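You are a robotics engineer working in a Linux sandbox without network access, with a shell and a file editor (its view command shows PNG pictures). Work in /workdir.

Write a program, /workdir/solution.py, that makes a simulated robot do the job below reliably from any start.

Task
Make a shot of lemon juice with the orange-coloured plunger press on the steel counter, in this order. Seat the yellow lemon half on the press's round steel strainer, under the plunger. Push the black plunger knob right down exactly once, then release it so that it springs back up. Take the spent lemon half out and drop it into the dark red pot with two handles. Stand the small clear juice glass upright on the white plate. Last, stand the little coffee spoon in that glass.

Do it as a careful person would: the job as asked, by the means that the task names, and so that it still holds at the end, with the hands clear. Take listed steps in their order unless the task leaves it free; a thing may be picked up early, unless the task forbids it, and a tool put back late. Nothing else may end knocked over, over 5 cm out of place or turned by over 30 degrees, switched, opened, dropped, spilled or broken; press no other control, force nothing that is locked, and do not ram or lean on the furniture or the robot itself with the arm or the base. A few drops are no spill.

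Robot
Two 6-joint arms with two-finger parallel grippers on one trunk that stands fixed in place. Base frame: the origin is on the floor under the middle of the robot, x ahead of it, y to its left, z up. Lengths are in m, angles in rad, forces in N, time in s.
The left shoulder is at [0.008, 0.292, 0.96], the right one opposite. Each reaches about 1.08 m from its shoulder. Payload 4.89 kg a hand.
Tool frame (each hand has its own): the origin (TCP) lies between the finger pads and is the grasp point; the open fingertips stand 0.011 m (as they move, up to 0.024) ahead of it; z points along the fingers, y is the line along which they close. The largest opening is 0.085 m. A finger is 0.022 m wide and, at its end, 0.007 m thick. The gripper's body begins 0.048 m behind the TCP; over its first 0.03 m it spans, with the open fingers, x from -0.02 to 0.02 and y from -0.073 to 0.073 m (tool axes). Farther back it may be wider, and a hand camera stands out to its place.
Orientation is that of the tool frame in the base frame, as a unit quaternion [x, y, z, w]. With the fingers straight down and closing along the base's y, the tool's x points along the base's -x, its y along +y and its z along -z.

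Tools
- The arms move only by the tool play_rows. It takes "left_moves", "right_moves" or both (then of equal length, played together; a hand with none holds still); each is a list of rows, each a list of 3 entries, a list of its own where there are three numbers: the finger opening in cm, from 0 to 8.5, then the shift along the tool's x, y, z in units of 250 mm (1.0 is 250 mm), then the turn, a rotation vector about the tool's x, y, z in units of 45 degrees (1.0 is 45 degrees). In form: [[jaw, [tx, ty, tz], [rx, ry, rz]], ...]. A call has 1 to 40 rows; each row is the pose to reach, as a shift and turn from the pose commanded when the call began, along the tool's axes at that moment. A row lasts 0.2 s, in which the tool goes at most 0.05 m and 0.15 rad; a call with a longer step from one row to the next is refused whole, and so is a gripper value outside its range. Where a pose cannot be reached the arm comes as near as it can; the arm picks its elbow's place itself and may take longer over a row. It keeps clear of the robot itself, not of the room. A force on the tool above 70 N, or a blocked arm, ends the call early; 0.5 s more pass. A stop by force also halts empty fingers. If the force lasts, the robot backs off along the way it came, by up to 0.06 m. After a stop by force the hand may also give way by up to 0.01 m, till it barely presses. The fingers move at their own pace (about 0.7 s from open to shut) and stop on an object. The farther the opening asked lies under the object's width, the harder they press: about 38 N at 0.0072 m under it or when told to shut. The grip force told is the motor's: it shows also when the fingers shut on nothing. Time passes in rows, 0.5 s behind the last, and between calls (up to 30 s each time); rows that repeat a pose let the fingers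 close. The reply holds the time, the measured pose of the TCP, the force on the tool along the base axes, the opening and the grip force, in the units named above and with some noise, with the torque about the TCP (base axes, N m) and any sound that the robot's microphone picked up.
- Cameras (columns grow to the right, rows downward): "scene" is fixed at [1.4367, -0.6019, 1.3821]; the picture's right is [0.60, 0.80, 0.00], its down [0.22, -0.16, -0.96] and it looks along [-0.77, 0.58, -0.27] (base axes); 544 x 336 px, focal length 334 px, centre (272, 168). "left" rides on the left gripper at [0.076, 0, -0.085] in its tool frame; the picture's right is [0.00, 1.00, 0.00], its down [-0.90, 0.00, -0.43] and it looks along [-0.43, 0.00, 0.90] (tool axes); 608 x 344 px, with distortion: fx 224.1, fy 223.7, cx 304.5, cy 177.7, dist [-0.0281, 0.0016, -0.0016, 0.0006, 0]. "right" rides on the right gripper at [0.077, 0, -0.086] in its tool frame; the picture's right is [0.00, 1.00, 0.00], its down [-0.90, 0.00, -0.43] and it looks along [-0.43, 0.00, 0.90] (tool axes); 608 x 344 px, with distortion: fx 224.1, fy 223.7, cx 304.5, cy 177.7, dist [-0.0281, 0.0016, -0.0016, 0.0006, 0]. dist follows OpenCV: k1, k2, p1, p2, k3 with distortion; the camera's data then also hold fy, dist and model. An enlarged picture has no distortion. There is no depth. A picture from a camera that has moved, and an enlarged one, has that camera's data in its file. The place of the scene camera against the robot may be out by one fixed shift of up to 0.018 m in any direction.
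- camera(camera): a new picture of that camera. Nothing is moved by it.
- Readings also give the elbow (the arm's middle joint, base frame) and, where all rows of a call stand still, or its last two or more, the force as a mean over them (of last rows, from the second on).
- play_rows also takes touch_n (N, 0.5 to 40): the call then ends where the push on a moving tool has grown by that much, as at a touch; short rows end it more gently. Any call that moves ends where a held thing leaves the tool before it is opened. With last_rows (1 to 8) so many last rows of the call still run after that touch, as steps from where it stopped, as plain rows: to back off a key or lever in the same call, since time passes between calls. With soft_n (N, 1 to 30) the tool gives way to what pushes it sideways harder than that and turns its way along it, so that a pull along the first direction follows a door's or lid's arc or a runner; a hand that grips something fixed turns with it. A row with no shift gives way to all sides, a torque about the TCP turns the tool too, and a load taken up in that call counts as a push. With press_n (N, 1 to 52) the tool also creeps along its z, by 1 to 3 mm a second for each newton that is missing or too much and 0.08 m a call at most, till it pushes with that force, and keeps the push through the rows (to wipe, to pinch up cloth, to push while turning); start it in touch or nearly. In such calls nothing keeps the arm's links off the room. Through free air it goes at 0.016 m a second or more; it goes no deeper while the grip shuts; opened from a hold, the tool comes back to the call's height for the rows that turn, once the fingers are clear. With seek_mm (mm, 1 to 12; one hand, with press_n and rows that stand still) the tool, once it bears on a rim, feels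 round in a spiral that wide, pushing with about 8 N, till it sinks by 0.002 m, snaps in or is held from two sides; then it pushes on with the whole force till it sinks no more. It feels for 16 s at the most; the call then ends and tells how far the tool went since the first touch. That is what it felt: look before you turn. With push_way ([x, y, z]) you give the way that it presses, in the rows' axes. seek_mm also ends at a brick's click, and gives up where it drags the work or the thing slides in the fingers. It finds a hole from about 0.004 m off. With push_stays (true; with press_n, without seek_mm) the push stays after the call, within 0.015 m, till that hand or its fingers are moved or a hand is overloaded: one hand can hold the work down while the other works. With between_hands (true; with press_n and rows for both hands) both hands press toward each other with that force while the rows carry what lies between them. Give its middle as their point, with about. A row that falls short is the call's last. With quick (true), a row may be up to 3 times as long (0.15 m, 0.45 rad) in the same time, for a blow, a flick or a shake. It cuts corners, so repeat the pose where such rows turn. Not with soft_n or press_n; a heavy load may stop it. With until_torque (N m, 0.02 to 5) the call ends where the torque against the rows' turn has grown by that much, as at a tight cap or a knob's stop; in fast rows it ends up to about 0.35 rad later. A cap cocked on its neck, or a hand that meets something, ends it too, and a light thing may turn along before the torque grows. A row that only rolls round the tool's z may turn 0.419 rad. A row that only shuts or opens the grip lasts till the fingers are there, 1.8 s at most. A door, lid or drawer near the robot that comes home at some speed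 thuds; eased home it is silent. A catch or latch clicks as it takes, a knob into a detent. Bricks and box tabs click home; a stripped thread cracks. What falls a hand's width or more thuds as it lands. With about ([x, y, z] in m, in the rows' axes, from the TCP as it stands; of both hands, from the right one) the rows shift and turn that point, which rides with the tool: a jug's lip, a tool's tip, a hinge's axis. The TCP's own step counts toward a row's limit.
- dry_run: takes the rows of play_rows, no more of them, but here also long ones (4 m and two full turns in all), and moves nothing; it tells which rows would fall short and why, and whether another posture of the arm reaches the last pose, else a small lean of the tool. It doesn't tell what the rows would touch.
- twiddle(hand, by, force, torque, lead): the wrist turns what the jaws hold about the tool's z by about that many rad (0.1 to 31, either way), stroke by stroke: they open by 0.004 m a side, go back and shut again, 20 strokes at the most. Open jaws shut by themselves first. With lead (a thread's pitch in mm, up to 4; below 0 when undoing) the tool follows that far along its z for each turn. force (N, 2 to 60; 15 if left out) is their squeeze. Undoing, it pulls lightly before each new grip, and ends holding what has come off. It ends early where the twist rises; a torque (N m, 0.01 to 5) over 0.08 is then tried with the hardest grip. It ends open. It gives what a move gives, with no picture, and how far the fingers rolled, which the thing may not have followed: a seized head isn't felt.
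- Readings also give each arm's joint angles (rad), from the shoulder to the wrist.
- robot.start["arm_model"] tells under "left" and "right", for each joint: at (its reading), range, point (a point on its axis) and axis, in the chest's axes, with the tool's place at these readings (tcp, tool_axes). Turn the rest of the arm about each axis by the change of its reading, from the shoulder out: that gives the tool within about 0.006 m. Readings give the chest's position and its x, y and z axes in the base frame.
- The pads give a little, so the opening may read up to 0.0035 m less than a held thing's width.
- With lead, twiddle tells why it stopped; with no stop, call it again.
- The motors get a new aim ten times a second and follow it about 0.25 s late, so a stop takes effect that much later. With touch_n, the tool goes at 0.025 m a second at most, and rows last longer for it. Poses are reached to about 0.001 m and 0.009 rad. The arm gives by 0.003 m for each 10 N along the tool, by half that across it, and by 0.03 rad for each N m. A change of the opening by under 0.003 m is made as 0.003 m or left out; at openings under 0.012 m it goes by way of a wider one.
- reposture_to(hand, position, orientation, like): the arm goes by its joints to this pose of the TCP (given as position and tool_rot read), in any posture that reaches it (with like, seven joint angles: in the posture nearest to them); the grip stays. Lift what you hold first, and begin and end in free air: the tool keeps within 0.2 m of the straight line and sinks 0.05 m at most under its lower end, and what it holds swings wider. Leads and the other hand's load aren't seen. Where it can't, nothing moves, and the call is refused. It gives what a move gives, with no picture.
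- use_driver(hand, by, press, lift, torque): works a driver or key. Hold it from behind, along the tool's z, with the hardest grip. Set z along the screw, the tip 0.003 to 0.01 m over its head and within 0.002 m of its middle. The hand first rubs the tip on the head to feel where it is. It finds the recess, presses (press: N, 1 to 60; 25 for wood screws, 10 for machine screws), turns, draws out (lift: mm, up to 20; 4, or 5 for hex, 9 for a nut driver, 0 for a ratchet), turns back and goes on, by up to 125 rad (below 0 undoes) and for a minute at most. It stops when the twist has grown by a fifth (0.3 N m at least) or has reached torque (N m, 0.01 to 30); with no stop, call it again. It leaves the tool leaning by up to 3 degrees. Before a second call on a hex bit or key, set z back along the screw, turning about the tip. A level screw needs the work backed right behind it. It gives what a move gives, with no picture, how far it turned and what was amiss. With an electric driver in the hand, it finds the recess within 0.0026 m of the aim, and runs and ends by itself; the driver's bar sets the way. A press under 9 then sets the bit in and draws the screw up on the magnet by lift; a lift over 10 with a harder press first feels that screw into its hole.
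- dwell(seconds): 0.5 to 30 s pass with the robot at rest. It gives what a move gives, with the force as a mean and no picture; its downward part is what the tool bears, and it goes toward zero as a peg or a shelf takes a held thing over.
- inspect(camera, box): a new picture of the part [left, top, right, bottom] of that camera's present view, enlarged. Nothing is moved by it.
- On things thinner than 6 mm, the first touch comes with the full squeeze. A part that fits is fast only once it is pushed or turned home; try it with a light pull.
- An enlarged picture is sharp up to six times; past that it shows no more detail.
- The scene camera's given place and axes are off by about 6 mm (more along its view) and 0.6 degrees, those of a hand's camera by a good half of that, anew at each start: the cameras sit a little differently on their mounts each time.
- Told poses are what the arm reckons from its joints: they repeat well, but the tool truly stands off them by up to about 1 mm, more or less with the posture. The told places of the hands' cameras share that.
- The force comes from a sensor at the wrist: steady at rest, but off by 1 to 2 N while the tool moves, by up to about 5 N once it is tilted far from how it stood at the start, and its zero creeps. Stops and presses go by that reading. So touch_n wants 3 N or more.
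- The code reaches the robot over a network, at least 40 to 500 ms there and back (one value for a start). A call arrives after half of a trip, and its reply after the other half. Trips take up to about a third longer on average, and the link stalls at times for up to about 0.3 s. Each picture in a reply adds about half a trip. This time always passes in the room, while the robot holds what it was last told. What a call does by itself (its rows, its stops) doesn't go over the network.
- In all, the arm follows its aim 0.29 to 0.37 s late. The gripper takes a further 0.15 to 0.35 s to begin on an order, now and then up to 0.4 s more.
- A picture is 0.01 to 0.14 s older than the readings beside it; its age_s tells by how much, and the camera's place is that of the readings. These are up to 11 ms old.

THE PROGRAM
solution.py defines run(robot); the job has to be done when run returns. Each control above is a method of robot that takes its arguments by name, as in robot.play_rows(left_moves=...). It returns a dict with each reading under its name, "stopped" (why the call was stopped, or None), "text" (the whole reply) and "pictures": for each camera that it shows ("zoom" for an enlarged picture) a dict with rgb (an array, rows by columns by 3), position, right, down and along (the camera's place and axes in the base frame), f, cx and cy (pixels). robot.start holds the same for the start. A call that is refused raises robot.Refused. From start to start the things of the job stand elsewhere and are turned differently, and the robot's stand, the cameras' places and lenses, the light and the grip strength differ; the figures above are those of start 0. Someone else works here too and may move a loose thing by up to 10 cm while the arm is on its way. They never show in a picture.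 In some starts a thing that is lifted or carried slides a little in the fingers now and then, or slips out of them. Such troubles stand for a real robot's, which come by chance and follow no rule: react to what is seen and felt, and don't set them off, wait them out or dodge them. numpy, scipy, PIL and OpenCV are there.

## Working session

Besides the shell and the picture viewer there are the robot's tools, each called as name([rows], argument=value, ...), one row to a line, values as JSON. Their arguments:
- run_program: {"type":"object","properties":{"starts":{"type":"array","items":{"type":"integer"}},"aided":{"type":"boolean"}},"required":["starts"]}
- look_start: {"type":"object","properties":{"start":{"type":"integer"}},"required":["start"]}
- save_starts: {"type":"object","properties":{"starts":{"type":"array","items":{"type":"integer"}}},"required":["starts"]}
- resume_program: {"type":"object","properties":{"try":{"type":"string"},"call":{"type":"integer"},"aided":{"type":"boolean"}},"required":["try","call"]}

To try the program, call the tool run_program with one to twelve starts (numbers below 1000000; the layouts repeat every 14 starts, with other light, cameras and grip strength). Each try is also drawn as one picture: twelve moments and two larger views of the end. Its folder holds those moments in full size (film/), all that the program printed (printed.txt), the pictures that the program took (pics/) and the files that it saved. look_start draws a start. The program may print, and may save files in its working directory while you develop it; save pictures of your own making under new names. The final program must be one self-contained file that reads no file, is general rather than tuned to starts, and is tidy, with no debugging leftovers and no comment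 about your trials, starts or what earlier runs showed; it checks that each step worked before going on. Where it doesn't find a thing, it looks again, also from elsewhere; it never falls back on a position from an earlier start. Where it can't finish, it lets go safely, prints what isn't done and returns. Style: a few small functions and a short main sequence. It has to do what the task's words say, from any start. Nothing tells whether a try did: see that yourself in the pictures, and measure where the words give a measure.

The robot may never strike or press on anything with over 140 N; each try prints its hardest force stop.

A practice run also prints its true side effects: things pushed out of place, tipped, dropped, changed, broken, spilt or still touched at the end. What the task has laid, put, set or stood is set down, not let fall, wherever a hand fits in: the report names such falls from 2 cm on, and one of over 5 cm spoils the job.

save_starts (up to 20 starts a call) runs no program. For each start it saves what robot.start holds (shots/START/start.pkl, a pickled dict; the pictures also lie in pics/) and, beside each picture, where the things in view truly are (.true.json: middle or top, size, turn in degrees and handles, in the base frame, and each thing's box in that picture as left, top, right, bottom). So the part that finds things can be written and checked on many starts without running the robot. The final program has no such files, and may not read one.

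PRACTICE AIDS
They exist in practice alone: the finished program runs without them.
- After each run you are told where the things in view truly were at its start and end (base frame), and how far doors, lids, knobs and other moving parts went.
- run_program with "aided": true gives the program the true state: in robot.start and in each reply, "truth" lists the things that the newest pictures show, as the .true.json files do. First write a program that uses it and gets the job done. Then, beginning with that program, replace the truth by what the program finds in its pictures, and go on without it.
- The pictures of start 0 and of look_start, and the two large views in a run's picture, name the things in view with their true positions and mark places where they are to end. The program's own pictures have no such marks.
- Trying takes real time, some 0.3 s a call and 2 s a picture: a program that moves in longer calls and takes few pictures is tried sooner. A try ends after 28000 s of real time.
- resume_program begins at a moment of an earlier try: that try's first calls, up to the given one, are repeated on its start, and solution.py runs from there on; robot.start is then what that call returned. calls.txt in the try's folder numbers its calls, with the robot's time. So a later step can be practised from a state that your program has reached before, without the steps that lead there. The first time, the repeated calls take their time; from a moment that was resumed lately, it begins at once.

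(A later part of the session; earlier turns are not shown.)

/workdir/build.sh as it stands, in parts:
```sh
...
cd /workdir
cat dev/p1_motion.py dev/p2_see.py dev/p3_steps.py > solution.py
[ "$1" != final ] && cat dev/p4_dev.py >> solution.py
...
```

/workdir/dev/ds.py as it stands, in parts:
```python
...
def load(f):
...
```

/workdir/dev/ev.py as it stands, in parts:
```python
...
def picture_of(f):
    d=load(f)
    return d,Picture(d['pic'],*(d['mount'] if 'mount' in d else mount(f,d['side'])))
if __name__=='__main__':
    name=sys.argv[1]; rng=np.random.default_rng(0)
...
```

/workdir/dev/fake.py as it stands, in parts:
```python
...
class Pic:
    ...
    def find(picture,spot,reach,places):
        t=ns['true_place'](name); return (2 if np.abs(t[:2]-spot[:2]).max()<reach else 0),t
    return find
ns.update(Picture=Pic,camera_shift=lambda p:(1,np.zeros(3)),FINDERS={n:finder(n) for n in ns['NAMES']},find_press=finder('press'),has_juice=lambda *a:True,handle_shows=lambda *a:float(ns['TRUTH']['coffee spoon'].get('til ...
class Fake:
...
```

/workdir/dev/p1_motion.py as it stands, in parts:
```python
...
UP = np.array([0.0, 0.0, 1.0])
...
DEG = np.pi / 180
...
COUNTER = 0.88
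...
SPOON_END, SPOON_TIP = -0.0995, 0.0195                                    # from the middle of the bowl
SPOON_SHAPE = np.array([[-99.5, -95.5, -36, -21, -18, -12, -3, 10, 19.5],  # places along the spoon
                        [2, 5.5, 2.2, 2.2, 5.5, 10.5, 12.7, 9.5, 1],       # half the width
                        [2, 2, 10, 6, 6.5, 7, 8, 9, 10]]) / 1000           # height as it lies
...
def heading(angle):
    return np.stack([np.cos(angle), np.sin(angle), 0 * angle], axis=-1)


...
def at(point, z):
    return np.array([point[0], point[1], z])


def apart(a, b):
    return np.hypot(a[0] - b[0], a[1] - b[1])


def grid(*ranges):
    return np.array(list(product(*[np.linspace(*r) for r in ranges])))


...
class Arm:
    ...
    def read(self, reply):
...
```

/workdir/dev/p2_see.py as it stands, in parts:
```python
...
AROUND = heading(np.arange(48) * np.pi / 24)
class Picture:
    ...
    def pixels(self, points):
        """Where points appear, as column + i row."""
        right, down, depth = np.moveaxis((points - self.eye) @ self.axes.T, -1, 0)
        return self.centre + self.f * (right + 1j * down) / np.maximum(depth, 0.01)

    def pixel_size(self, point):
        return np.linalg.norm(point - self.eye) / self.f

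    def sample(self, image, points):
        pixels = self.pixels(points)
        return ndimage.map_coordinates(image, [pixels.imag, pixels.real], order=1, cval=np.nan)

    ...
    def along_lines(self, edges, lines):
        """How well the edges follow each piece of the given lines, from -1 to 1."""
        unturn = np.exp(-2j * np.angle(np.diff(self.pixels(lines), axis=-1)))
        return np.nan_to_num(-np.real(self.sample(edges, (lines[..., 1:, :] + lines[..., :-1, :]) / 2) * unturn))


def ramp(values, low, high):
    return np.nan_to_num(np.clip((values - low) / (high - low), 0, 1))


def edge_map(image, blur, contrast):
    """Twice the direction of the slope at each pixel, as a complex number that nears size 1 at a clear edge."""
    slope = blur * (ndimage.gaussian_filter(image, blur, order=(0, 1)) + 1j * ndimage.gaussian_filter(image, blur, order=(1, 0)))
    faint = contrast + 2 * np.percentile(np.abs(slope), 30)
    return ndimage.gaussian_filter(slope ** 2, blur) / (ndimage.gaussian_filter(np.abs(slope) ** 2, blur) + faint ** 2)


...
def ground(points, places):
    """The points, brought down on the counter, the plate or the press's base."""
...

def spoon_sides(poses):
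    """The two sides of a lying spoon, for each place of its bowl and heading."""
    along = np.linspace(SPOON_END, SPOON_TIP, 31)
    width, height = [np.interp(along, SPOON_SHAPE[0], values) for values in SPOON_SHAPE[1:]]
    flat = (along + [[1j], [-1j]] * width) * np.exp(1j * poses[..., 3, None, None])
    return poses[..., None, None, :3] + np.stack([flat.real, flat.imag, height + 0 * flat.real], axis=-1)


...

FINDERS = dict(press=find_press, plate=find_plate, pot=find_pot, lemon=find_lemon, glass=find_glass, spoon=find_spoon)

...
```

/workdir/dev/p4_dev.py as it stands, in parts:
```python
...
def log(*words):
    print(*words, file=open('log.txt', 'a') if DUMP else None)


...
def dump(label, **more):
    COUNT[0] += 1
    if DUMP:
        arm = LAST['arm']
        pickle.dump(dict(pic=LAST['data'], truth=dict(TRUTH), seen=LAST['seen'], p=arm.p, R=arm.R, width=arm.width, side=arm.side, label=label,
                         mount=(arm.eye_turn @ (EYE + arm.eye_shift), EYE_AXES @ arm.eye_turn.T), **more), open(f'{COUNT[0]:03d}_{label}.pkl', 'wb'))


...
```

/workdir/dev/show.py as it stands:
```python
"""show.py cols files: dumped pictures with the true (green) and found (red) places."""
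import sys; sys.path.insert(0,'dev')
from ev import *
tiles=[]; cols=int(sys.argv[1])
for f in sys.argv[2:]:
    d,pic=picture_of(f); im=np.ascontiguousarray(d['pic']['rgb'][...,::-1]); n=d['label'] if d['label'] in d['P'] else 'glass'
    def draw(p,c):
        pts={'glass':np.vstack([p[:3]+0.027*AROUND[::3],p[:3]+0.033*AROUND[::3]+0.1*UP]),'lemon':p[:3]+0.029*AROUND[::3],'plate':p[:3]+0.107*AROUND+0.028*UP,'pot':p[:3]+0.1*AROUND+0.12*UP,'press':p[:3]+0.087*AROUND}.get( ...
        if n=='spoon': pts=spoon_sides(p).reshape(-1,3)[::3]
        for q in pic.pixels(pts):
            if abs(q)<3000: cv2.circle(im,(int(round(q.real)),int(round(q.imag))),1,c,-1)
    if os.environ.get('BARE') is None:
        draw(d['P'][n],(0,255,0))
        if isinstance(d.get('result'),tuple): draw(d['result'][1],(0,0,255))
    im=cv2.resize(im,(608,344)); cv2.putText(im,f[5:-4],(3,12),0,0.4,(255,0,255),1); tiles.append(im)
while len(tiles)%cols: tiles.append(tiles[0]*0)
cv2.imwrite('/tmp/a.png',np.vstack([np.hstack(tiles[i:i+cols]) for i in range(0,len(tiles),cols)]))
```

View /tmp/a.png

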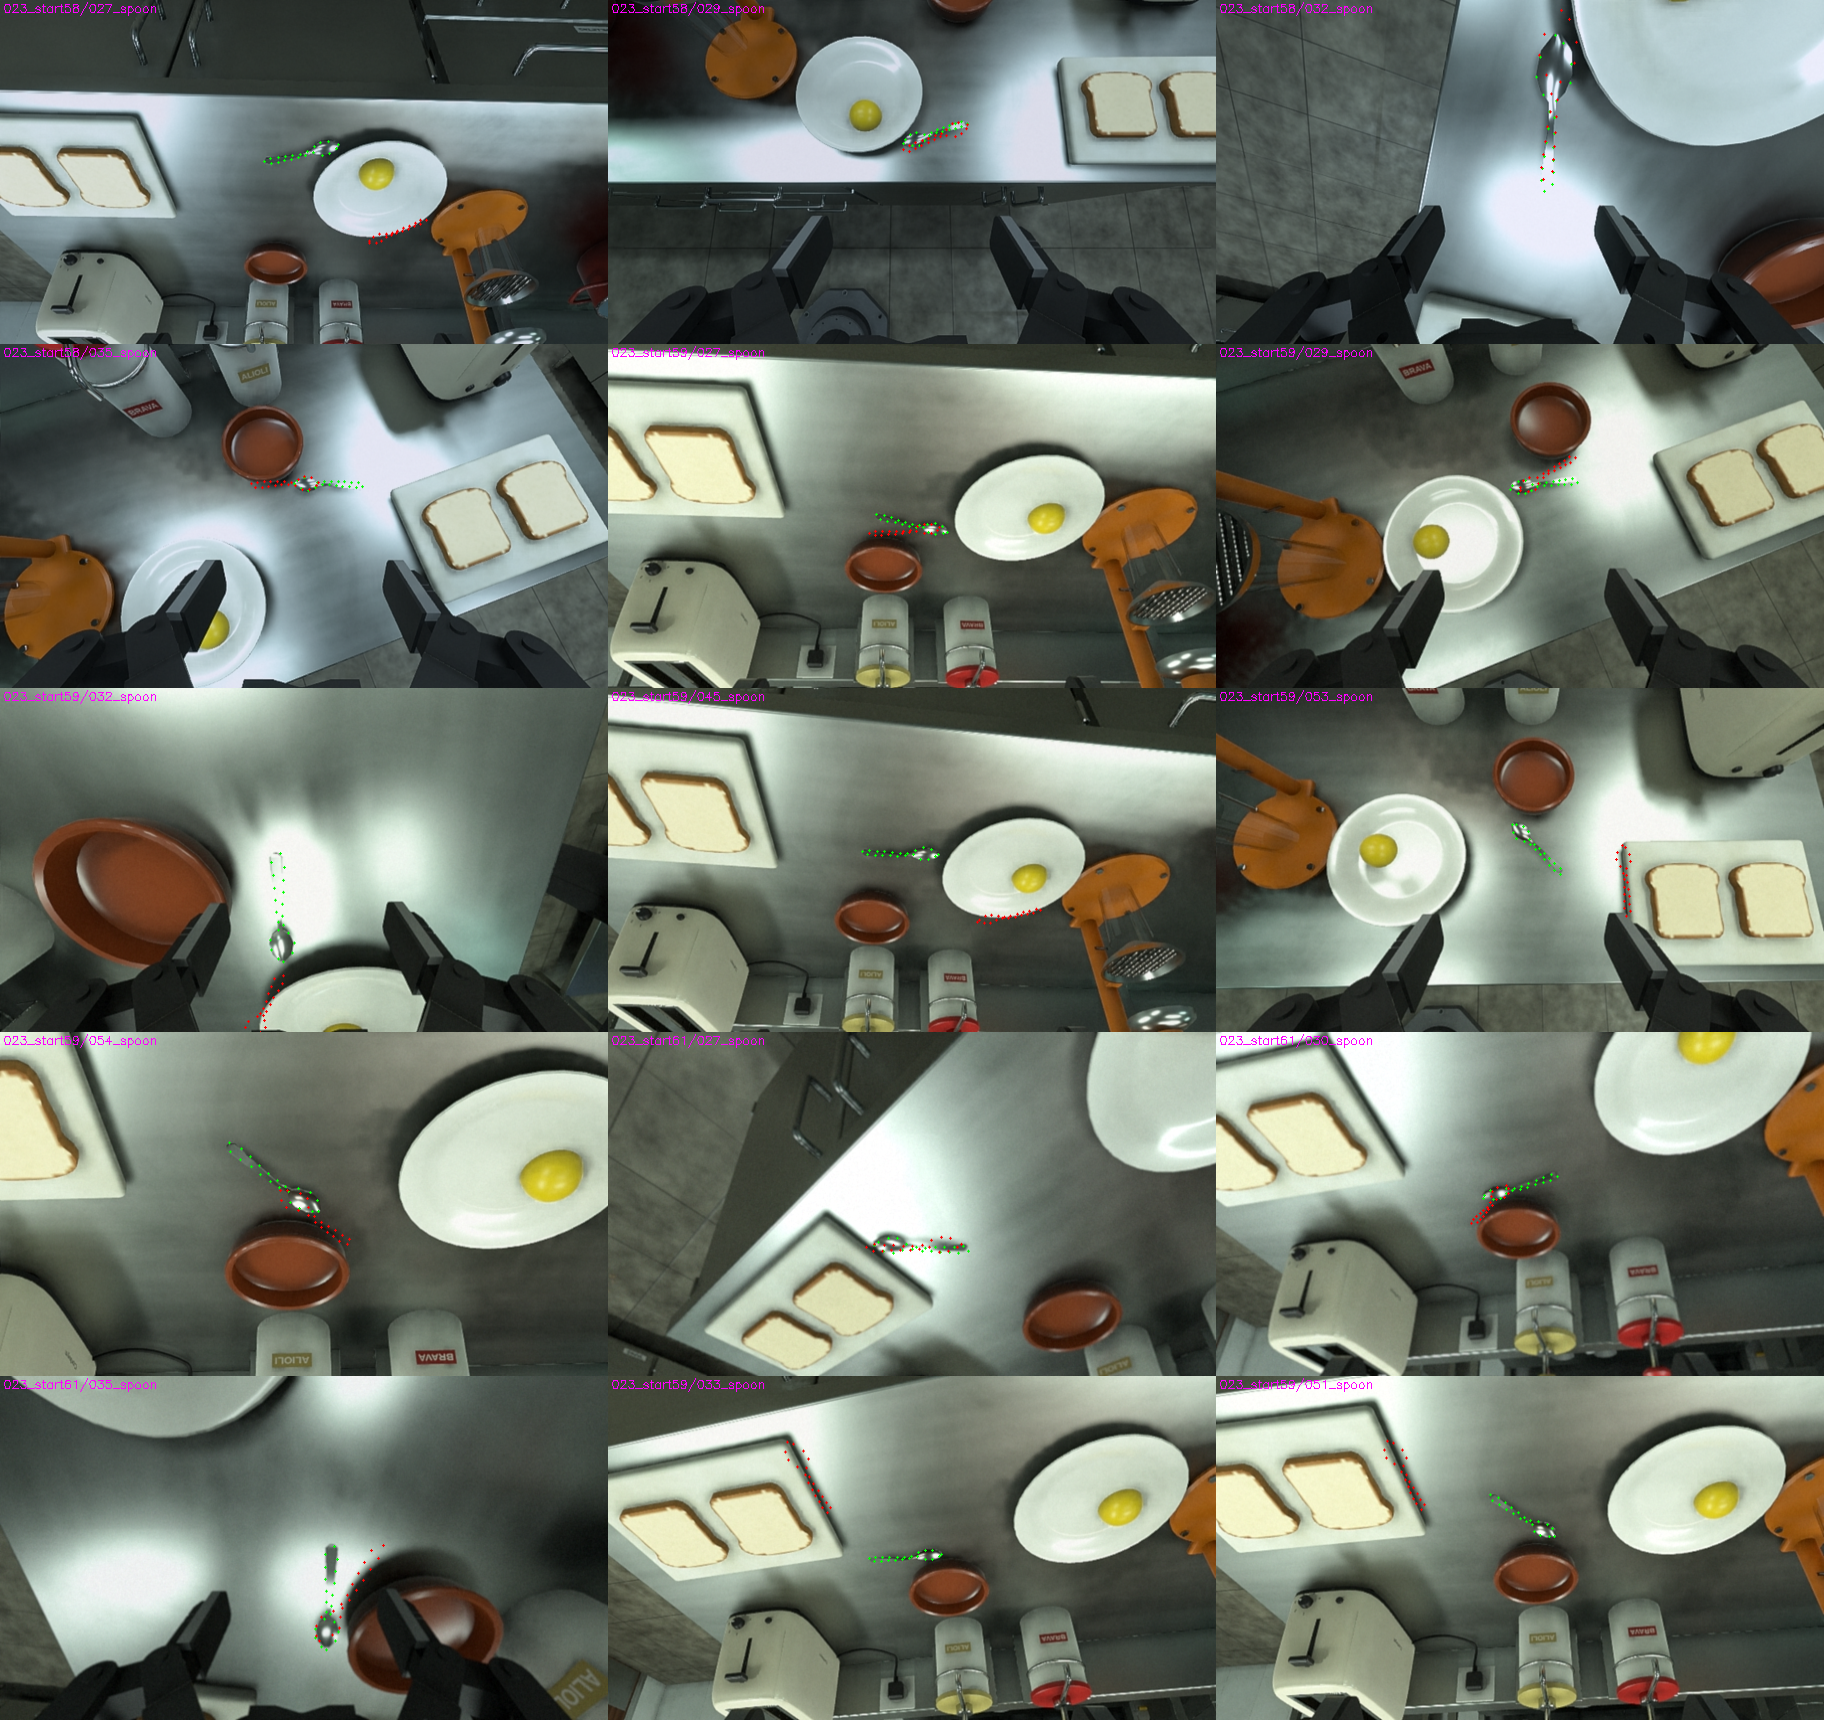

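```bash
cd /workdir; cat > dev/sp7.py <<'E'
import sys,glob,pickle; sys.path.insert(0,'dev')
from ev import *
def items(files):
    for f in files:
        d,pic=picture_of(f); t=d['P'].get('spoon')
        if t is None or 'spot' not in d: continue
        tr=d['truth']['coffee spoon']; reach=d['reach']; uv=pic.pixels(t[:3])
        there=np.abs(t-np.r_[d['spot'][:3],0])[:2].max()<reach and 15<uv.real<593 and 15<uv.imag<330 and 'coffee spoon' in d['seen']
        if there and (tr.get('tilt') or t[2]>0.895): continue
        yield f,d,pic,t,there,reach
FILES=sorted(glob.glob('runs/02[0123]*/*_spoon.pkl'))
if __name__=='__main__':
  R={}
  for f,d,picture,t,there,reach in items(FILES):
    if not there: continue
    spot=at(d['spot'],COUNTER); places=d.get('places',{})
    bold=edge_map(picture.light, max(0.8, 0.0007 / picture.pixel_size(spot)), 0.05); busy=np.abs(bold)
    def rings(image, centres, *radii):
        return np.nan_to_num(picture.sample(image, centres[..., None, :3] + 0.007 * UP + np.vstack([r * AROUND[::2] for r in radii])))
    span = (-reach, reach, int(reach / 0.002)); spots = ground(spot + grid(span, span, (0, 0, 1)), places)
    inner=rings(bold,spots,0.005,0.01); outer=rings(busy,spots,0.032); sat=np.maximum(rings(picture.saturation, spots, 0.01).mean(axis=1) - 0.15, 0)
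    a,g=np.abs(inner).mean(1),np.abs(inner.mean(1)); med=np.median(outer,axis=1); L=rings(picture.light,spots,0,0.004,0.008); hi=ramp(L.max(1),5,5.5)
    V={'old':a-2*outer.mean(1)-2*sat,'med':a-2*med-2*sat,'glit':a-g-med-2*sat,'glit.5':a-0.5*g-2*med-2*sat,'glit.5m':a-0.5*g-outer.mean(1)-med-2*sat,'glit+hi':a-0.7*g-1.5*med-2*sat+0.2*hi,'glit+hi2':a-0.7*g-0.7*outer.mean(1)-med-2*sat+0.2*hi}
    for k,v in V.items():
        v=v.copy(); rank=99
        for i in range(20):
            s=spots[v.argmax()]
            if apart(s,t)<0.025: rank=i if apart(s,t)<0.012 else 50; break
            v[np.linalg.norm(spots-s,axis=1)<0.025]=-9
        R.setdefault(k,[]).append((rank,round(apart(s,t)*1000),f[5:-10]))
  for k,r in R.items(): print(k,len(r),'first',sum(x[0]==0 for x in r),'err',np.percentile([x[1] for x in r],[50,90]),[x for x in r if x[0]>2])
E
time python dev/sp7.py
```

```text
old 143 first 97 err [ 7. 13.] [(50, 12, '020_start15/026'), (50, 13, '020_start26/031'), (50, 14, '021_start32/063'), (50, 16, '021_start36/086'), (50, 19, '022_start44/098'), (99, 57, '022_start44/099'), (50, 16, '022_start44/107'), (50, 13, '022_start44/111'), (8, 8, '022_start44/113'), (50, 15, '022_start44/115'), (50, 15, '022_start46/066'), (99, 76, '023_start58/027'), (99, 108, '023_start58/029'), (50, 13, '023_start58/032'), (50, 13, '023_start58/033'), (7, 7, '023_start58/035'), (50, 15, '023_start58/036'), (7, 9, '023_start58/038'), (6, 4, '023_start59/032'), (9, 5, '023_start59/033'), (5, 9, '023_start59/035'), (3, 6, '023_start59/036'), (9, 6, '023_start59/045'), (5, 12, '023_start59/047'), (50, 14, '023_start59/050'), (12, 4, '023_start59/051'), (50, 13, '023_start59/054'), (8, 9, '023_start59/056'), (50, 14, '023_start61/027'), (50, 13, '023_start61/029'), (3, 9, '023_start61/032'),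 (3, 8, '023_start61/035')]
med 143 first 37 err [ 9.  15.8] [(50, 14, '020_start14/026'), (50, 12, '020_start15/026'), (11, 9, '020_start16/026'), (50, 13, '020_start16/031'), (8, 6, '020_start17/026'), (50, 13, '020_start17/027'), (4, 5, '020_start17/031'), (50, 13, '020_start18/026'), (5, 9, '020_start20/026'), (4, 9, '020_start21/026'), (6, 7, '020_start23/026'), (5, 9, '020_start26/026'), (50, 13, '020_start26/031'), (6, 9, '020_start27/026'), (50, 16, '021_start28/068'), (50, 17, '021_start28/069'), (4, 5, '021_start29/060'), (5, 6, '021_start30/063'), (50, 17, '021_start30/068'), (5, 9, '021_start31/060'), (50, 14, '021_start32/063'), (4, 6, '021_start33/063'), (6, 10, '021_start34/063'), (50, 13, '021_start35/060'), (4, 8, '021_start36/071'), (50, 13, '021_start36/080'), (6, 5, '021_start37/065'), (3, 5, '021_start37/070'), (12, 5, '021_start38/060'), (50, 13, '021_start38/065'), (5, 9, '021_start38/071'), (7, 10, '022_start40/067'), (50, 12, '022_start41/082'), (50, 14, '022_start42/079'), (50, 19, '022_start42/080'), (5, 5, '022_start43/062'), (7, 4, '022_start44/085'), (7, 8, '022_start44/086'), (50, 13, '022_start44/090'), (50, 23, '022_start44/098'), (99, 72, '022_start44/099'), (50, 20, '022_start44/107'), (9, 12, '022_start44/113'), (50, 15, '022_start44/115'), (5, 3, '022_start45/089'), (7, 6, '022_start45/090'), (4, 11, '022_start45/094'), (50, 15, '022_start46/066'), (5, 8, '022_start47/066'), (4, 9, '022_start48/072'), (7, 4, '022_start49/062'), (10, 5, '022_start50/068'), (6, 9, '022_start51/064'), (8, 6, '023_start58/020'), (5, 5, '023_start58/021'), (50, 17, '023_start58/027'), (99, 222, '023_start58/029'), (50, 15, '023_start58/030'), (50, 13, '023_start58/032'), (50, 16, '023_start58/033'), (5, 7, '023_start58/035'), (50, 17, '023_start58/036'), (5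, 6, '023_start59/020'), (13, 5, '023_start59/021'), (6, 12, '023_start59/024'), (3, 12, '023_start59/026'), (50, 16, '023_start59/027'), (50, 13, '023_start59/033'), (10, 6, '023_start59/035'), (50, 17, '023_start59/038'), (8, 6, '023_start59/039'), (3, 9, '023_start59/042'), (50, 14, '023_start59/045'), (50, 19, '023_start59/047'), (50, 17, '023_start59/048'), (50, 14, '023_start59/050'), (6, 8, '023_start59/051'), (7, 3, '023_start59/053'), (50, 12, '023_start61/020'), (3, 7, '023_start61/024'), (50, 13, '023_start61/030'), (6, 10, '023_start61/032'), (50, 15, '023_start63/020'), (50, 15, '023_start63/024')]
glit 143 first 32 err [11. 17.] [(50, 15, '020_start14/031'), (50, 12, '020_start15/026'), (50, 14, '020_start17/026'), (50, 12, '020_start20/026'), (4, 9, '020_start20/031'), (50, 17, '020_start21/026'), (50, 15, '020_start21/031'), (50, 15, '020_start23/027'), (50, 19, '020_start23/031'), (4, 11, '020_start27/031'), (3, 5, '021_start28/069'), (50, 20, '021_start28/073'), (50, 16, '021_start29/060'), (50, 13, '021_start29/065'), (50, 14, '021_start30/063'), (50, 12, '021_start30/064'), (50, 13, '021_start30/068'), (50, 20, '021_start31/060'), (50, 19, '021_start32/063'), (50, 14, '021_start33/063'), (4, 5, '021_start35/060'), (50, 15, '021_start36/076'), (50, 22, '021_start36/088'), (50, 18, '021_start37/066'), (50, 16, '021_start37/070'), (50, 12, '021_start38/060'), (4, 5, '021_start38/065'), (50, 17, '021_start38/071'), (50, 12, '022_start41/082'), (50, 16, '022_start42/084'), (50, 15, '022_start43/062'), (50, 16, '022_start43/067'), (50, 14, '022_start44/090'), (50, 15, '022_start44/096'), (50, 16, '022_start44/098'), (99, 97, '022_start44/099'), (50, 15, '022_start44/105'), (50, 17, '022_start44/107'), (50, 17, '022_start44/111'), (50, 19, '022_start44/115'),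 (50, 17, '022_start45/089'), (50, 16, '022_start46/066'), (50, 12, '022_start47/066'), (50, 16, '022_start48/072'), (50, 16, '022_start48/077'), (50, 13, '022_start49/062'), (50, 15, '022_start50/073'), (50, 19, '022_start51/065'), (50, 14, '022_start51/069'), (50, 16, '023_start58/026'), (50, 16, '023_start58/027'), (50, 14, '023_start58/029'), (50, 17, '023_start58/030'), (50, 17, '023_start58/032'), (50, 17, '023_start58/038'), (50, 16, '023_start59/024'), (50, 25, '023_start59/032'), (3, 8, '023_start59/038'), (5, 9, '023_start59/041'), (50, 15, '023_start59/044'), (50, 18, '023_start59/045'), (50, 18, '023_start59/047'), (50, 20, '023_start59/050'), (3, 6, '023_start59/053'), (50, 16, '023_start61/020'), (50, 15, '023_start61/024'), (50, 17, '023_start61/027'), (50, 13, '023_start61/035'), (50, 20, '023_start63/024'), (50, 17, '023_start63/026')]
glit.5 143 first 51 err [ 8. 16.] [(50, 13, '020_start14/031'), (50, 12, '020_start15/026'), (50, 13, '020_start16/031'), (50, 21, '020_start20/026'), (50, 13, '020_start23/031'), (50, 13, '020_start26/031'), (3, 8, '021_start28/069'), (50, 12, '021_start28/073'), (3, 5, '021_start29/060'), (50, 13, '021_start30/068'), (50, 19, '021_start32/063'), (50, 14, '021_start33/063'), (50, 15, '021_start36/076'), (50, 13, '021_start36/080'), (50, 16, '021_start36/086'), (50, 14, '021_start36/088'), (3, 7, '021_start38/060'), (50, 13, '021_start38/065'), (50, 17, '021_start38/071'), (50, 12, '022_start41/082'), (50, 16, '022_start42/084'), (50, 14, '022_start44/090'), (50, 15, '022_start44/096'), (50, 16, '022_start44/098'), (99, 116, '022_start44/099'), (50, 17, '022_start44/107'), (50, 17, '022_start44/111'), (50, 17, '022_start44/115'), (50, 16, '022_start46/066'), (50, 12, '022_start47/066'), (50, 16, '022_start48/072'), (50, 16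, '022_start48/077'), (50, 13, '022_start49/062'), (50, 15, '022_start50/073'), (50, 16, '023_start58/026'), (99, 171, '023_start58/027'), (15, 3, '023_start58/029'), (50, 13, '023_start58/032'), (4, 9, '023_start58/033'), (50, 18, '023_start58/038'), (5, 5, '023_start59/027'), (50, 21, '023_start59/032'), (8, 2, '023_start59/033'), (3, 6, '023_start59/035'), (50, 12, '023_start59/038'), (50, 15, '023_start59/044'), (50, 19, '023_start59/045'), (3, 3, '023_start59/047'), (50, 20, '023_start59/050'), (6, 6, '023_start59/053'), (50, 15, '023_start61/020'), (50, 15, '023_start61/024'), (50, 13, '023_start61/029'), (50, 12, '023_start61/035'), (50, 15, '023_start63/024')]
glit.5m 143 first 82 err [ 6. 15.] [(50, 13, '020_start14/031'), (50, 12, '020_start15/026'), (50, 12, '020_start20/026'), (50, 13, '021_start30/068'), (50, 14, '021_start32/063'), (50, 15, '021_start36/076'), (50, 16, '021_start36/086'), (50, 13, '021_start38/071'), (50, 13, '022_start42/084'), (50, 19, '022_start44/098'), (99, 102, '022_start44/099'), (50, 17, '022_start44/107'), (50, 17, '022_start44/111'), (50, 19, '022_start44/115'), (50, 16, '022_start46/066'), (50, 12, '022_start47/066'), (50, 16, '022_start48/072'), (50, 15, '022_start50/073'), (99, 147, '023_start58/027'), (99, 103, '023_start58/029'), (3, 8, '023_start58/030'), (50, 13, '023_start58/032'), (50, 15, '023_start58/036'), (50, 18, '023_start58/038'), (50, 21, '023_start59/032'), (10, 2, '023_start59/033'), (3, 12, '023_start59/047'), (50, 19, '023_start59/050'), (50, 18, '023_start59/054'), (50, 15, '023_start61/020'), (50, 15, '023_start61/024'), (50, 14, '023_start61/027'), (50, 13, '023_start61/029'), (50, 12, '023_start61/035')]
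glit+hi 143 first 57 err [ 9. 17.] [(50, 15, '020_start14/031'), (50, 12, '020_start15/026'), (50, 12, '020_start20/026'), (50, 17, '020_start21/026'), (50, 20, '020_start23/027'), (50, 19, '020_start23/031'), (50, 17, '021_start28/073'), (3, 10, '021_start29/060'), (50, 13, '021_start30/068'), (50, 19, '021_start32/063'), (50, 14, '021_start33/063'), (50, 15, '021_start36/076'), (50, 13, '021_start36/080'), (50, 16, '021_start36/086'), (50, 22, '021_start36/088'), (50, 13, '021_start37/066'), (4, 7, '021_start38/060'), (50, 13, '021_start38/065'), (50, 12, '022_start41/082'), (50, 16, '022_start42/084'), (50, 13, '022_start44/090'), (50, 15, '022_start44/096'), (50, 19, '022_start44/098'), (99, 98, '022_start44/099'), (50, 15, '022_start44/105'), (50, 17, '022_start44/107'), (50, 17, '022_start44/111'), (50, 17, '022_start44/115'), (50, 16, '022_start46/066'), (50, 12, '022_start47/066'), (50, 16, '022_start48/077'), (50, 13, '022_start49/062'), (50, 15, '022_start50/073'), (50, 16, '023_start58/027'), (50, 15, '023_start58/029'), (50, 17, '023_start58/030'), (50, 12, '023_start58/038'), (50, 25, '023_start59/032'), (50, 12, '023_start59/038'), (50, 15, '023_start59/044'), (50, 18, '023_start59/047'), (50, 20, '023_start59/050'), (3, 6, '023_start59/053'), (50, 16, '023_start61/020'), (50, 15, '023_start61/024'), (50, 13, '023_start61/029'), (50, 15, '023_start63/024'), (50, 17, '023_start63/026')]
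glit+hi2 143 first 87 err [ 7.  15.8] [(50, 15, '020_start14/031'), (50, 14, '020_start17/026'), (50, 12, '020_start20/026'), (50, 13, '020_start23/031'), (50, 17, '021_start28/073'), (50, 13, '021_start30/068'), (50, 14, '021_start33/063'), (50, 15, '021_start36/076'), (50, 22, '021_start36/088'), (50, 16, '022_start42/084'), (50, 13, '022_start44/090'), (50, 15, '022_start44/096'), (50, 19, '022_start44/098'), (99, 103, '022_start44/099'), (50, 14, '022_start44/105'), (50, 17, '022_start44/107'), (50, 17, '022_start44/111'), (50, 19, '022_start44/115'), (50, 16, '022_start46/066'), (50, 12, '022_start47/066'), (50, 15, '022_start50/073'), (50, 16, '023_start58/027'), (8, 3, '023_start58/029'), (50, 17, '023_start58/030'), (50, 15, '023_start58/036'), (50, 12, '023_start58/038'), (50, 25, '023_start59/032'), (50, 15, '023_start59/044'), (50, 20, '023_start59/050'), (3, 6, '023_start59/053'), (50, 16, '023_start61/020'), (50, 15, '023_start61/024'), (50, 17, '023_start61/027'), (50, 13, '023_start61/029')]
real	0m37.419s
user	0m36.198s
sys	0m1.509s
```

```bash
cd /workdir; cat > dev/sp8.py <<'E'
import sys,glob,pickle; sys.path.insert(0,'dev')
from sp7 import *
from multiprocessing import Pool
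def sides_out(poses,out=0.0,ends=(SPOON_END,SPOON_TIP),n=31):
    along = np.linspace(*ends, n)
    width, height = [np.interp(along, SPOON_SHAPE[0], values) for values in SPOON_SHAPE[1:]]
    flat = (along + [[1j], [-1j]] * (width+out)) * np.exp(1j * poses[..., 3, None, None])
    return poses[..., None, None, :3] + np.stack([flat.real, flat.imag, height + 0 * flat.real], axis=-1)
NAMES_F='rim_min rim_mean neck_min neck_mean grip_min grip_mean inner glitter hi lo sat flank8 flank16 lop8 lop16 goes_on ring_mean ring_max flanksat flankdark flank8b ends'.split()
def work(f):
  for f,d,picture,t,there,reach in items([f]):
    spot=at(d['spot'],COUNTER); places=d.get('places',{})
    edges,bold=[edge_map(picture.light, max(0.8, 0.0007 / picture.pixel_size(spot)), c) for c in (0.01,0.05)]; busy=np.abs(bold)
    def S(image,pts): return np.nan_to_num(picture.sample(image,pts))
    def rings(image, centres, *radii): return S(image, centres[..., None, :3] + 0.007 * UP + np.vstack([r * AROUND[::2] for r in radii]))
    span = (-reach, reach, int(reach / 0.002)); spots = ground(spot + grid(span, span, (0, 0, 1)), places)
    inner=rings(bold,spots,0.005,0.01); outer=rings(busy,spots,0.032); sat=np.maximum(rings(picture.saturation, spots, 0.01).mean(axis=1) - 0.15, 0)
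    v=np.abs(inner).mean(1)-0.7*np.abs(inner.mean(1))-outer.mean(1)-2*sat+0.2*ramp(rings(picture.light,spots,0,0.004,0.008).max(1),5,5.5)
    out=[];P=[]
    for i in range(8):
        s=spots[v.argmax()]; v[np.linalg.norm(spots-s,axis=1)<0.025]=-9
        poses=np.r_[s,0]+grid((-0.016,0.016,13),(-0.016,0.016,13),(0,0,1),(-np.pi,np.pi*0.98,100))
        al=picture.along_lines(edges,sides_out(poses)); keep=np.argsort(-al.mean(axis=2).min(axis=1)-al.mean(axis=(1,2)))[:500]; poses,al=poses[keep],al[keep]
        F=[]
        for part in (al[...,20:],al[...,12:20],al[...,:12]): m=part.mean(2); F+=[m.min(1),m.mean(1)]
        inn=rings(bold,poses,0.003,0.006,0.009); L=rings(picture.light,poses,0.002,0.005,0.008)
        f8,f16=sides_out(poses,0.008),sides_out(poses,0.016); l8,l16=S(picture.light,f8),S(picture.light,f16)
        F+=[np.abs(inn).mean(1),np.abs(inn).mean(1)-np.abs(inn.mean(1)),ramp(L.max(1),5,5.5),ramp(L.max(1)-L.min(1),0,1.2),np.maximum(rings(picture.saturation,poses,0.008).mean(1)-0.15,0)]
        F+=[S(busy,f8).mean(axis=(1,2)),S(busy,f16).mean(axis=(1,2)),ramp(np.abs(l8[:,0]-l8[:,1]),0.1,0.6).mean(1),ramp(np.abs(l16[:,0]-l16[:,1]),0.1,0.6).mean(1)]
        on=[np.maximum(picture.along_lines(bold,sides_out(poses,0.002,e,7)),0).mean(2).max(1) for e in ((SPOON_END-0.035,SPOON_END-0.008),(SPOON_TIP+0.008,SPOON_TIP+0.035))]
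        be=np.nan_to_num(picture.sample(busy, poses[:,None,:3] + 0.007 * UP + 0.032 * heading(poses[:,3:] + np.linspace(-2.4, 2.4, 40))),nan=1)
        F+=[on[0]+on[1],be.mean(1),be.max(1),np.maximum(S(picture.saturation,f8)-0.2,0).mean(axis=(1,2)),ramp(l8,4.2,3.4).mean(axis=(1,2)),S(busy,f8).mean(axis=2).max(1),
            S(busy,sides_out(poses,0,(SPOON_END-0.03,SPOON_END-0.008),7)).mean(axis=(1,2))]
        out.append(np.array(F,np.float32).T);P.append(poses)
    P=np.vstack(P); e=np.linalg.norm(P[:,:2]-t[:2],axis=1); dy=np.abs((P[:,3]-t[3]+np.pi)%(2*np.pi)-np.pi)/DEG; rng=np.linalg.norm(picture.eye-t[:3])
    return dict(f=f[5:-10],F=np.vstack(out),pos=(e<0.005+0.012*rng)&(dy<8),neg=(e>0.022)|(dy>16),there=there,P=P.astype(np.float32),t=t,rng=rng)
if __name__=='__main__':
    R=[r for r in Pool(2).map(work,FILES,4) if r]; pickle.dump(R,open('/tmp/sp8.pkl','wb'))
    print(len(R),'there',sum(r['there'] for r in R),'no positive among candidates',[r['f'] for r in R if r['there'] and not r['pos'].any()])
E
time OMP_NUM_THREADS=1 python dev/sp8.py
```

```text
253 there 143 no positive among candidates ['022_start44/099']
real	8m25.828s
user	14m58.555s
sys	0m59.015s
```

```bash
cd /workdir; cat > dev/sp9.py <<'E'
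import pickle,numpy as np,sys
from scipy.optimize import minimize
N='rim_min rim_mean neck_min neck_mean grip_min grip_mean inner glitter hi lo sat flank8 flank16 lop8 lop16 goes_on ring_mean ring_max flanksat flankdark flank8b ends'.split()
R=pickle.load(open('/tmp/sp8.pkl','rb'))
for r in R: r['Fp'],r['Fn']=r['F'][r['pos']].astype(float),r['F'][r['neg']].astype(float)
def fit(use,data,reg=0.02):
    idx=[N.index(u) for u in use]; D=[(r['Fp'][:,idx] if r['there'] else np.zeros((0,len(idx))),r['Fn'][:,idx]) for r in data]
    w=np.r_[[1 if 'rim' in u or 'neck' in u or 'grip' in u or u in('glitter','hi') else -0.5 for u in use],-2.]
    def smax(F,w):
        s=F@w[:-1]; m=s.max(); e=np.exp((s-m)*5); return m+np.log(e.sum())/5*0+w[-1],np.r_[F[s.argmax()],1]
    def loss(w):
        L=reg*(w[:-1]**2).sum(); g=np.r_[2*reg*w[:-1],0]
        for p,n in D:
            sn,gn=smax(n,w); L+=np.logaddexp(0,sn); g+=gn/(1+np.exp(-sn))
            if len(p):
                sp,gp=smax(p,w); L+=np.logaddexp(0,-sp); g-=gp/(1+np.exp(sp))
        return L,g
    res=minimize(loss,w,jac=True,method='L-BFGS-B',options=dict(maxiter=80)); return res.fun,res.x
def report(use,w,data,show=False):
    idx=[N.index(u) for u in use]; G=[];B=[];W=[]
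    for r in data:
        sn=(r['Fn'][:,idx]@w[:-1]).max()+w[-1]; sp=(r['Fp'][:,idx]@w[:-1]).max()+w[-1] if r['there'] and len(r['Fp']) else None
        if sp is not None: G.append((round(sp,1),r['f']))
        if sp is None or sn>sp: B.append((round(sn,1),r['f']))
    G.sort();B.sort()
    print('missed',sum(g[0]<0 for g in G),'wrong',sum(b[0]>0 for b in B),*([[(float(a),b) for a,b in G[:8]],[(float(a),b) for a,b in B[-6:]],'median',np.median([g[0] for g in G])] if show else []))
if __name__=='__main__':
    use=list(N); L,w=fit(use,R); print(round(L,1),dict(zip(use+['b'],w.round(1).tolist()))); report(use,w,R,True)
    use=['rim_min']
    for k in range(9):
        L,w,u=min(((*fit(use+[u],R),u) for u in N if u not in use),key=lambda x:x[0]); use.append(u); print(round(L,1),dict(zip(use+['b'],w.round(1).tolist())),end=' '); report(use,w,R)
E
time OMP_NUM_THREADS=1 timeout 560 python dev/sp9.py
```

```text
39.8 {'rim_min': 7.7, 'rim_mean': 6.7, 'neck_min': -3.4, 'neck_mean': 7.7, 'grip_min': 1.0, 'grip_mean': 9.4, 'inner': -2.7, 'glitter': 7.5, 'hi': 5.3, 'lo': 4.4, 'sat': -5.4, 'flank8': -4.8, 'flank16': -2.2, 'lop8': -7.4, 'lop16': -0.1, 'goes_on': -3.4, 'ring_mean': 0.7, 'ring_max': -0.1, 'flanksat': -2.8, 'flankdark': -3.1, 'flank8b': -4.2, 'ends': -5.8, 'b': -19.4}
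missed 5 wrong 0 [(-2.6, '020_start14/027'), (-1.3, '022_start44/111'), (-1.1, '022_start44/113'), (-0.7, '023_start58/029'), (-0.3, '022_start44/107'), (-0.0, '023_start58/035'), (0.3, '022_start48/072'), (0.6, '023_start61/020')] [(-2.9, '021_start32/064'), (-2.4, '022_start51/066'), (-2.1, '020_start27/029'), (-2.0, '022_start46/067'), (-1.1, '023_start63/021'), (-0.9, '021_start37/067')] median 5.2
182.4 {'rim_min': 8.5, 'ring_max': -2.7, 'b': -3.9} missed 43 wrong 9
163.8 {'rim_min': 8.5, 'ring_max': -2.4, 'glitter': 5.9, 'b': -5.3} missed 35 wrong 8
138.5 {'rim_min': 11.2, 'ring_max': -2.6, 'glitter': 8.2, 'grip_mean': 3.7, 'b': -8.9} missed 33 wrong 8
104.8 {'rim_min': 12.2, 'ring_max': -2.1, 'glitter': 8.4, 'grip_mean': 7.2, 'flank8': -14.2, 'b': -9.0} missed 21 wrong 0
87.5 {'rim_min': 13.6, 'ring_max': -1.6, 'glitter': 8.1, 'grip_mean': 8.3, 'flank8': -12.2, 'goes_on': -4.8, 'b': -9.9} missed 16 wrong 0
68.9 {'rim_min': 13.0, 'ring_max': -0.2, 'glitter': 8.2, 'grip_mean': 10.3, 'flank8': -10.0, 'goes_on': -5.9, 'lop8': -6.2, 'b': -9.5} missed 16 wrong 1
59.8 {'rim_min': 14.2, 'ring_max': -0.5, 'glitter': 9.9, 'grip_mean': 8.7, 'flank8': -12.1, 'goes_on': -5.6, 'lop8': -6.5, 'neck_mean': 4.0, 'b': -11.2} missed 12 wrong 1
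50.8 {'rim_min': 14.4, 'ring_max': -0.1, 'glitter': 7.9, 'grip_mean': 8.8, 'flank8': -9.9, 'goes_on': -5.4, 'lop8': -6.9, 'neck_mean': 4.9, 'hi': 5.5, 'b': -16.8} missed 9 wrong 1
48.2 {'rim_min': 13.8, 'ring_max': -0.5, 'glitter': 7.9, 'grip_mean': 9.4, 'flank8': -9.5, 'goes_on': -3.7, 'lop8': -7.2, 'neck_mean': 4.5, 'hi': 5.1, 'ends': -6.0, 'b': -15.8} missed 8 wrong 1
real	2m27.624s
user	2m24.076s
sys	0m2.567s
```

```bash
cd /workdir; cat > /tmp/s10.py <<'E'
import sys; sys.path.insert(0,'dev')
from sp9 import *
for r in R:
    for k in('Fp','Fn'):
        F=r[k]; c=lambda n:F[:,N.index(n)]
        r[k]=np.c_[F,0.4*c('neck_mean')+0.6*c('grip_mean'),(c('rim_min')+c('rim_mean'))/2,c('hi')+c('lo')]
N+=['grip_h','rim','hilo']
for use in (['rim_min','grip_h','glitter','hi','flank8','lop8','ends'],['rim_min','grip_h','glitter','hi','flank8','lop8','ends','sat'],['rim_min','grip_h','glitter','hi','flank8b','lop8','ends','sat'],
   ['rim','grip_h','glitter','hilo','flank8b','lop8','ends','sat'],['rim_min','grip_h','glitter','hilo','flank8','lop8','ends','sat'],['rim_min','grip_h','glitter','hi','flank8','lop8','goes_on','sat'],['rim_min','grip_h','glitter','hilo','flank8','lop8','ends','flanksat']):
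    L,w=fit(use,R); print(round(L,1),dict(zip(use+['b'],w.round(1).tolist()))); report(use,w,R,True)
E
OMP_NUM_THREADS=1 python /tmp/s10.py | sed "s/0[0-9][0-9]_start//g; s/'//g"
```

```text
55.6 {rim_min: 12.6, grip_h: 13.6, glitter: 8.0, hi: 6.4, flank8: -10.6, lop8: -7.5, ends: -6.8, b: -16.9}
missed 10 wrong 1 [(-2.1, 14/027), (-1.9, 44/111), (-1.0, 44/113), (-0.9, 44/107), (-0.9, 47/066), (-0.9, 61/024), (-0.7, 61/020), (-0.6, 33/063)] [(-2.2, 32/064), (-1.9, 19/029), (-1.7, 63/021), (-1.4, 44/099), (-0.8, 27/029), (0.3, 59/053)] median 4.1
55.4 {rim_min: 12.4, grip_h: 13.5, glitter: 8.1, hi: 6.5, flank8: -9.9, lop8: -7.9, ends: -7.0, sat: -2.5, b: -17.0}
missed 10 wrong 1 [(-2.2, 14/027), (-1.9, 44/111), (-0.9, 44/107), (-0.9, 44/113), (-0.9, 47/066), (-0.8, 61/024), (-0.6, 33/063), (-0.6, 61/020)] [(-2.2, 46/067), (-2.1, 63/021), (-1.9, 19/029), (-1.3, 44/099), (-0.9, 27/029), (0.4, 59/053)] median 4.2
57.0 {rim_min: 12.9, grip_h: 13.8, glitter: 7.7, hi: 6.7, flank8b: -6.8, lop8: -8.4, ends: -8.0, sat: -3.5, b: -17.4}
missed 10 wrong 1 [(-2.5, 14/027), (-2.1, 44/111), (-1.0, 44/107), (-1.0, 48/072), (-0.8, 44/113), (-0.8, 47/066), (-0.6, 61/020), (-0.6, 61/024)] [(-2.2, 37/067), (-1.9, 50/070), (-1.5, 19/029), (-1.5, 44/099), (-0.3, 27/029), (0.4, 59/053)] median 4.0
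55.6 {rim: 12.5, grip_h: 13.9, glitter: 8.1, hilo: 5.0, flank8b: -8.0, lop8: -9.0, ends: -7.1, sat: -6.1, b: -20.5}
missed 10 wrong 1 [(-2.5, 14/027), (-1.3, 48/072), (-1.2, 44/107), (-1.0, 44/111), (-1.0, 44/113), (-0.8, 61/020), (-0.6, 61/024), (-0.5, 36/088)] [(-2.5, 50/070), (-2.0, 44/099), (-1.9, 37/067), (-1.4, 19/029), (-0.8, 27/029), (0.4, 44/096)] median 3.95
54.5 {rim_min: 10.9, grip_h: 14.0, glitter: 8.0, hilo: 5.6, flank8: -11.5, lop8: -8.5, ends: -7.5, sat: -3.4, b: -20.5}
missed 9 wrong 1 [(-2.3, 14/027), (-1.6, 44/111), (-1.5, 44/107), (-1.0, 61/020), (-0.7, 44/113), (-0.6, 33/063), (-0.5, 47/066), (-0.4, 48/072)] [(-2.0, 45/092), (-1.9, 63/021), (-1.7, 19/029), (-1.6, 44/099), (-1.3, 27/029), (0.9, 44/096)] median 4.3
52.6 {rim_min: 14.0, grip_h: 13.1, glitter: 7.5, hi: 5.3, flank8: -8.9, lop8: -6.9, goes_on: -5.2, sat: -3.5, b: -16.3}
missed 12 wrong 1 [(-3.1, 58/029), (-1.6, 14/027), (-1.4, 44/111), (-1.0, 44/113), (-0.8, 59/051), (-0.6, 44/107), (-0.6, 58/035), (-0.5, 47/066)] [(-2.0, 46/067), (-2.0, 50/070), (-1.3, 63/021), (-0.9, 27/029), (-0.9, 37/067), (0.7, 59/053)] median 4.2
54.5 {rim_min: 11.0, grip_h: 14.0, glitter: 8.1, hilo: 5.5, flank8: -11.7, lop8: -8.3, ends: -7.3, flanksat: -3.7, b: -20.4}
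missed 9 wrong 1 [(-2.3, 14/027), (-1.6, 44/111), (-1.5, 44/107), (-1.0, 61/020), (-0.8, 44/113), (-0.6, 33/063), (-0.5, 47/066), (-0.4, 61/024)] [(-2.1, 45/092), (-1.8, 27/029), (-1.8, 63/021), (-1.7, 19/029), (-1.6, 44/099), (0.9, 44/096)] median 4.3
```

```bash
cd /workdir; python - <<'E'
s=open('dev/p2_see.py').read()
a=s.index('def spoon_sides'); b=s.index('FINDERS = ')
new='''def spoon_sides(poses, out=0.0, ends=(SPOON_END, SPOON_TIP)):
    """The two sides of a lying spoon, or lines so far outside them, for each place of its bowl and heading."""
    along = np.linspace(*ends, 31)
    width, height = [np.interp(along, SPOON_SHAPE[0], values) for values in SPOON_SHAPE[1:]]
    flat = (along + [[1j], [-1j]] * (width + out)) * np.exp(1j * poses[:, 3, None, None])
    return poses[:, None, None, :3] + np.stack([flat.real, flat.imag, height + 0 * flat.real], axis=-1)


def find_spoon(picture, spot, reach, places):
    """The bowl glitters, the outline shows faintly, and the steel is calm and alike all round. The place ends with the heading."""
    edges, bold = [edge_map(picture.light, max(0.8, 0.0007 / picture.pixel_size(spot)), contrast) for contrast in (0.01, 0.05)]
    busy = np.abs(bold)

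    def values(image, points):
        return np.nan_to_num(picture.sample(image, points))

    def rings(image, centres, *radii):
        return values(image, centres[:, None, :3] + 0.007 * UP + np.vstack([r * AROUND[::2] for r in radii]))

    def glitter(centres):
        inner, light = [rings(image, centres, 0.003, 0.006, 0.009) for image in (bold, picture.light)]
        return np.abs(inner).mean(axis=1) - np.abs(inner.mean(axis=1)) + 0.8 * ramp(light.max(axis=1), 5, 5.5)

    def rate(poses):
        handle, rim = [part.mean(axis=2) for part in np.split(picture.along_lines(edges, spoon_sides(poses)), [20], axis=2)]
        beside, behind = spoon_sides(poses, 0.008), spoon_sides(poses, 0, (SPOON_END - 0.03, SPOON_END - 0.008))
        unlike = ramp(np.abs(np.diff(values(picture.light, beside), axis=1)), 0.1, 0.6)
        clutter = 0.8 * values(busy, beside) + 0.5 * values(busy, behind) + 0.6 * unlike
        return rim.min(axis=1) + handle.mean(axis=1) + 0.6 * glitter(poses) - clutter.mean(axis=(1, 2))

    def match(bowl):
        pose = np.r_[bowl, 0]
        for far, steps, turn, turns, kept in ((0.016, 11, np.pi, 91, 400), (0.003, 7, 0.07, 9, 40), (0.0009, 7, 0.012, 5, 1)):
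            poses = pose + grid((-far, far, steps), (-far, far, steps), (0, 0, 1), (-turn, turn, turns))
            poses = poses[np.argsort(picture.along_lines(edges, spoon_sides(poses)).mean(axis=(1, 2)))[-kept:]]
            scores = rate(poses)
            pose = poses[scores.argmax()]
        return scores.max() / 1.3, pose

    span = (-reach, reach, int(reach / 0.002))
    spots = ground(spot + grid(span, span, (0, 0, 1)), places)
    alone = (0.4 * glitter(spots) + 0.6 * rings(busy, spots, 0.005, 0.01).mean(axis=1) - rings(busy, spots, 0.032).mean(axis=1)
             - 2 * np.maximum(rings(picture.saturation, spots, 0.01).mean(axis=1) - 0.15, 0))
    finds = []
    for _ in range(8):
        finds.append(match(spots[alone.argmax()]))
        alone[np.linalg.norm(spots - spots[alone.argmax()], axis=1) < 0.025] = -1
    return max(finds, key=lambda find: find[0])


'''
open('dev/p2_see.py','w').write(s[:a]+new+s[b:])
E
sed -i 's/spoon_sides(p)\.reshape/spoon_sides(p[None]).reshape/' dev/show.py
cat > dev/sp10.py <<'E'
import sys; sys.path.insert(0,'dev')
from sp7 import *
from multiprocessing import Pool
def work(f):
    for f,d,pic,t,there,reach in items([f]):
        t0=time.time(); s,p=find_spoon(pic,at(d['spot'],COUNTER),reach,d.get('places',{}))
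        end=lambda p:p[:3]+(SPOON_END+0.013)*heading(p[3]); e=(end(p)-end(t))*1000; dy=((p[3]-t[3])/DEG+180)%360-180
        return dict(f=f[5:-10].replace('_start','/'),s=round(float(s),2),good=apart(p,t)<0.02 and abs(dy)<15,there=there,near=np.linalg.norm(pic.eye-t[:3])<0.3,lat=abs(e@heading(t[3]+np.pi/2)),lon=abs(e@heading(t[3])),dt=time.time()-t0)
if __name__=='__main__':
    R=[r for r in Pool(2).map(work,sys.argv[1:] or FILES,4) if r]; G=[r for r in R if r['good']]; B=[r for r in R if not r['good']]
    print('good',len(G),np.median([r['s'] for r in G]),sorted((r['s'],r['f']) for r in G)[:14]); print('false',sorted((r['s'],r['f']) for r in B)[-8:]); print('not found',[(r['s'],r['f']) for r in B if r['there']])
    for near in (0,1): print('near' if near else 'far','lat',np.percentile([r['lat'] for r in G if r['near']==near],[50,90,100]).round(1),'lon',np.percentile([r['lon'] for r in G if r['near']==near],[50,90,100]).round(1),'lowest',min(r['s'] for r in G if r['near']==near))
    print('dt',np.mean([r['dt'] for r in R]))
E
time OMP_NUM_THREADS=1 python dev/sp10.py
```

```text
good 145 1.27 [(0.89, '020/14/027'), (0.9, '022/44/111'), (0.9, '023/61/020'), (0.91, '022/44/113'), (0.95, '022/44/106'), (0.96, '022/44/107'), (0.97, '023/61/024'), (0.98, '022/49/062'), (0.99, '022/48/072'), (1.02, '022/40/067'), (1.03, '021/34/063'), (1.03, '023/58/029'), (1.03, '023/59/051'), (1.03, '023/59/053')]
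false [(0.85, '020/19/029'), (0.86, '023/63/021'), (0.88, '021/34/066'), (0.9, '021/38/061'), (0.92, '020/26/029'), (0.93, '021/33/063'), (0.96, '020/27/029'), (1.01, '022/47/066')]
not found [(0.93, '021/33/063'), (0.84, '022/44/099'), (1.01, '022/47/066'), (0.54, '023/58/027')]
far lat [ 2.   5.6 11.5] lon [1.4 3.7 8.9] lowest 0.89
near lat [0.5 1.7 3.1] lon [0.9 2.9 5.5] lowest 1.05
dt 2.871537387606655
real	6m15.091s
user	11m26.868s
sys	0m38.762s
```

```bash
cd /workdir; cat > dev/sp11.py <<'E'
import sys; sys.path.insert(0,'dev')
from ev import *
T=[]
for f in sys.argv[1:]:
    d,pic=picture_of(f); t=d['P']['spoon']; s,p=find_spoon(pic,at(d['spot'],COUNTER),d['reach'],d.get('places',{}))
    c=pic.pixels(t[:3]-0.04*heading(t[3])); k=4; M=np.float32([[k,0,200-k*c.real],[0,k,150-k*c.imag]]); 
    k=0.0005/ (pic.pixel_size(t[:3])) ; k=1/k; M=np.float32([[k,0,200-k*c.real],[0,k,150-k*c.imag]])
    im=cv2.warpAffine(np.ascontiguousarray(d['pic']['rgb'][...,::-1]),M,(400,300),flags=cv2.INTER_CUBIC)
    for q in pic.pixels(spoon_sides(p[None]).reshape(-1,3)[::3]): cv2.circle(im,(int(200+k*(q.real-c.real)),int(150+k*(q.imag-c.imag))),1,(0,0,255),-1)
    cv2.putText(im,f'{f[5:-10]} {s:.2f}',(3,12),0,0.4,(255,0,255),1); T.append(im)
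while len(T)%3: T.append(T[0]*0)
cv2.imwrite('/tmp/a.png',np.vstack([np.hstack(T[i:i+3]) for i in range(0,len(T),3)]))
E
python dev/sp11.py runs/022_start47/066_spoon.pkl runs/021_start33/063_spoon.pkl runs/022_start49/062_spoon.pkl runs/022_start48/072_spoon.pkl runs/022_start40/067_spoon.pkl runs/020_start14/027_spoon.pkl runs/023_start58/027_spoon.pkl runs/021_start34/063_spoon.pkl runs/023_start61/024_spoon.pkl
```

```text
(no output)
```

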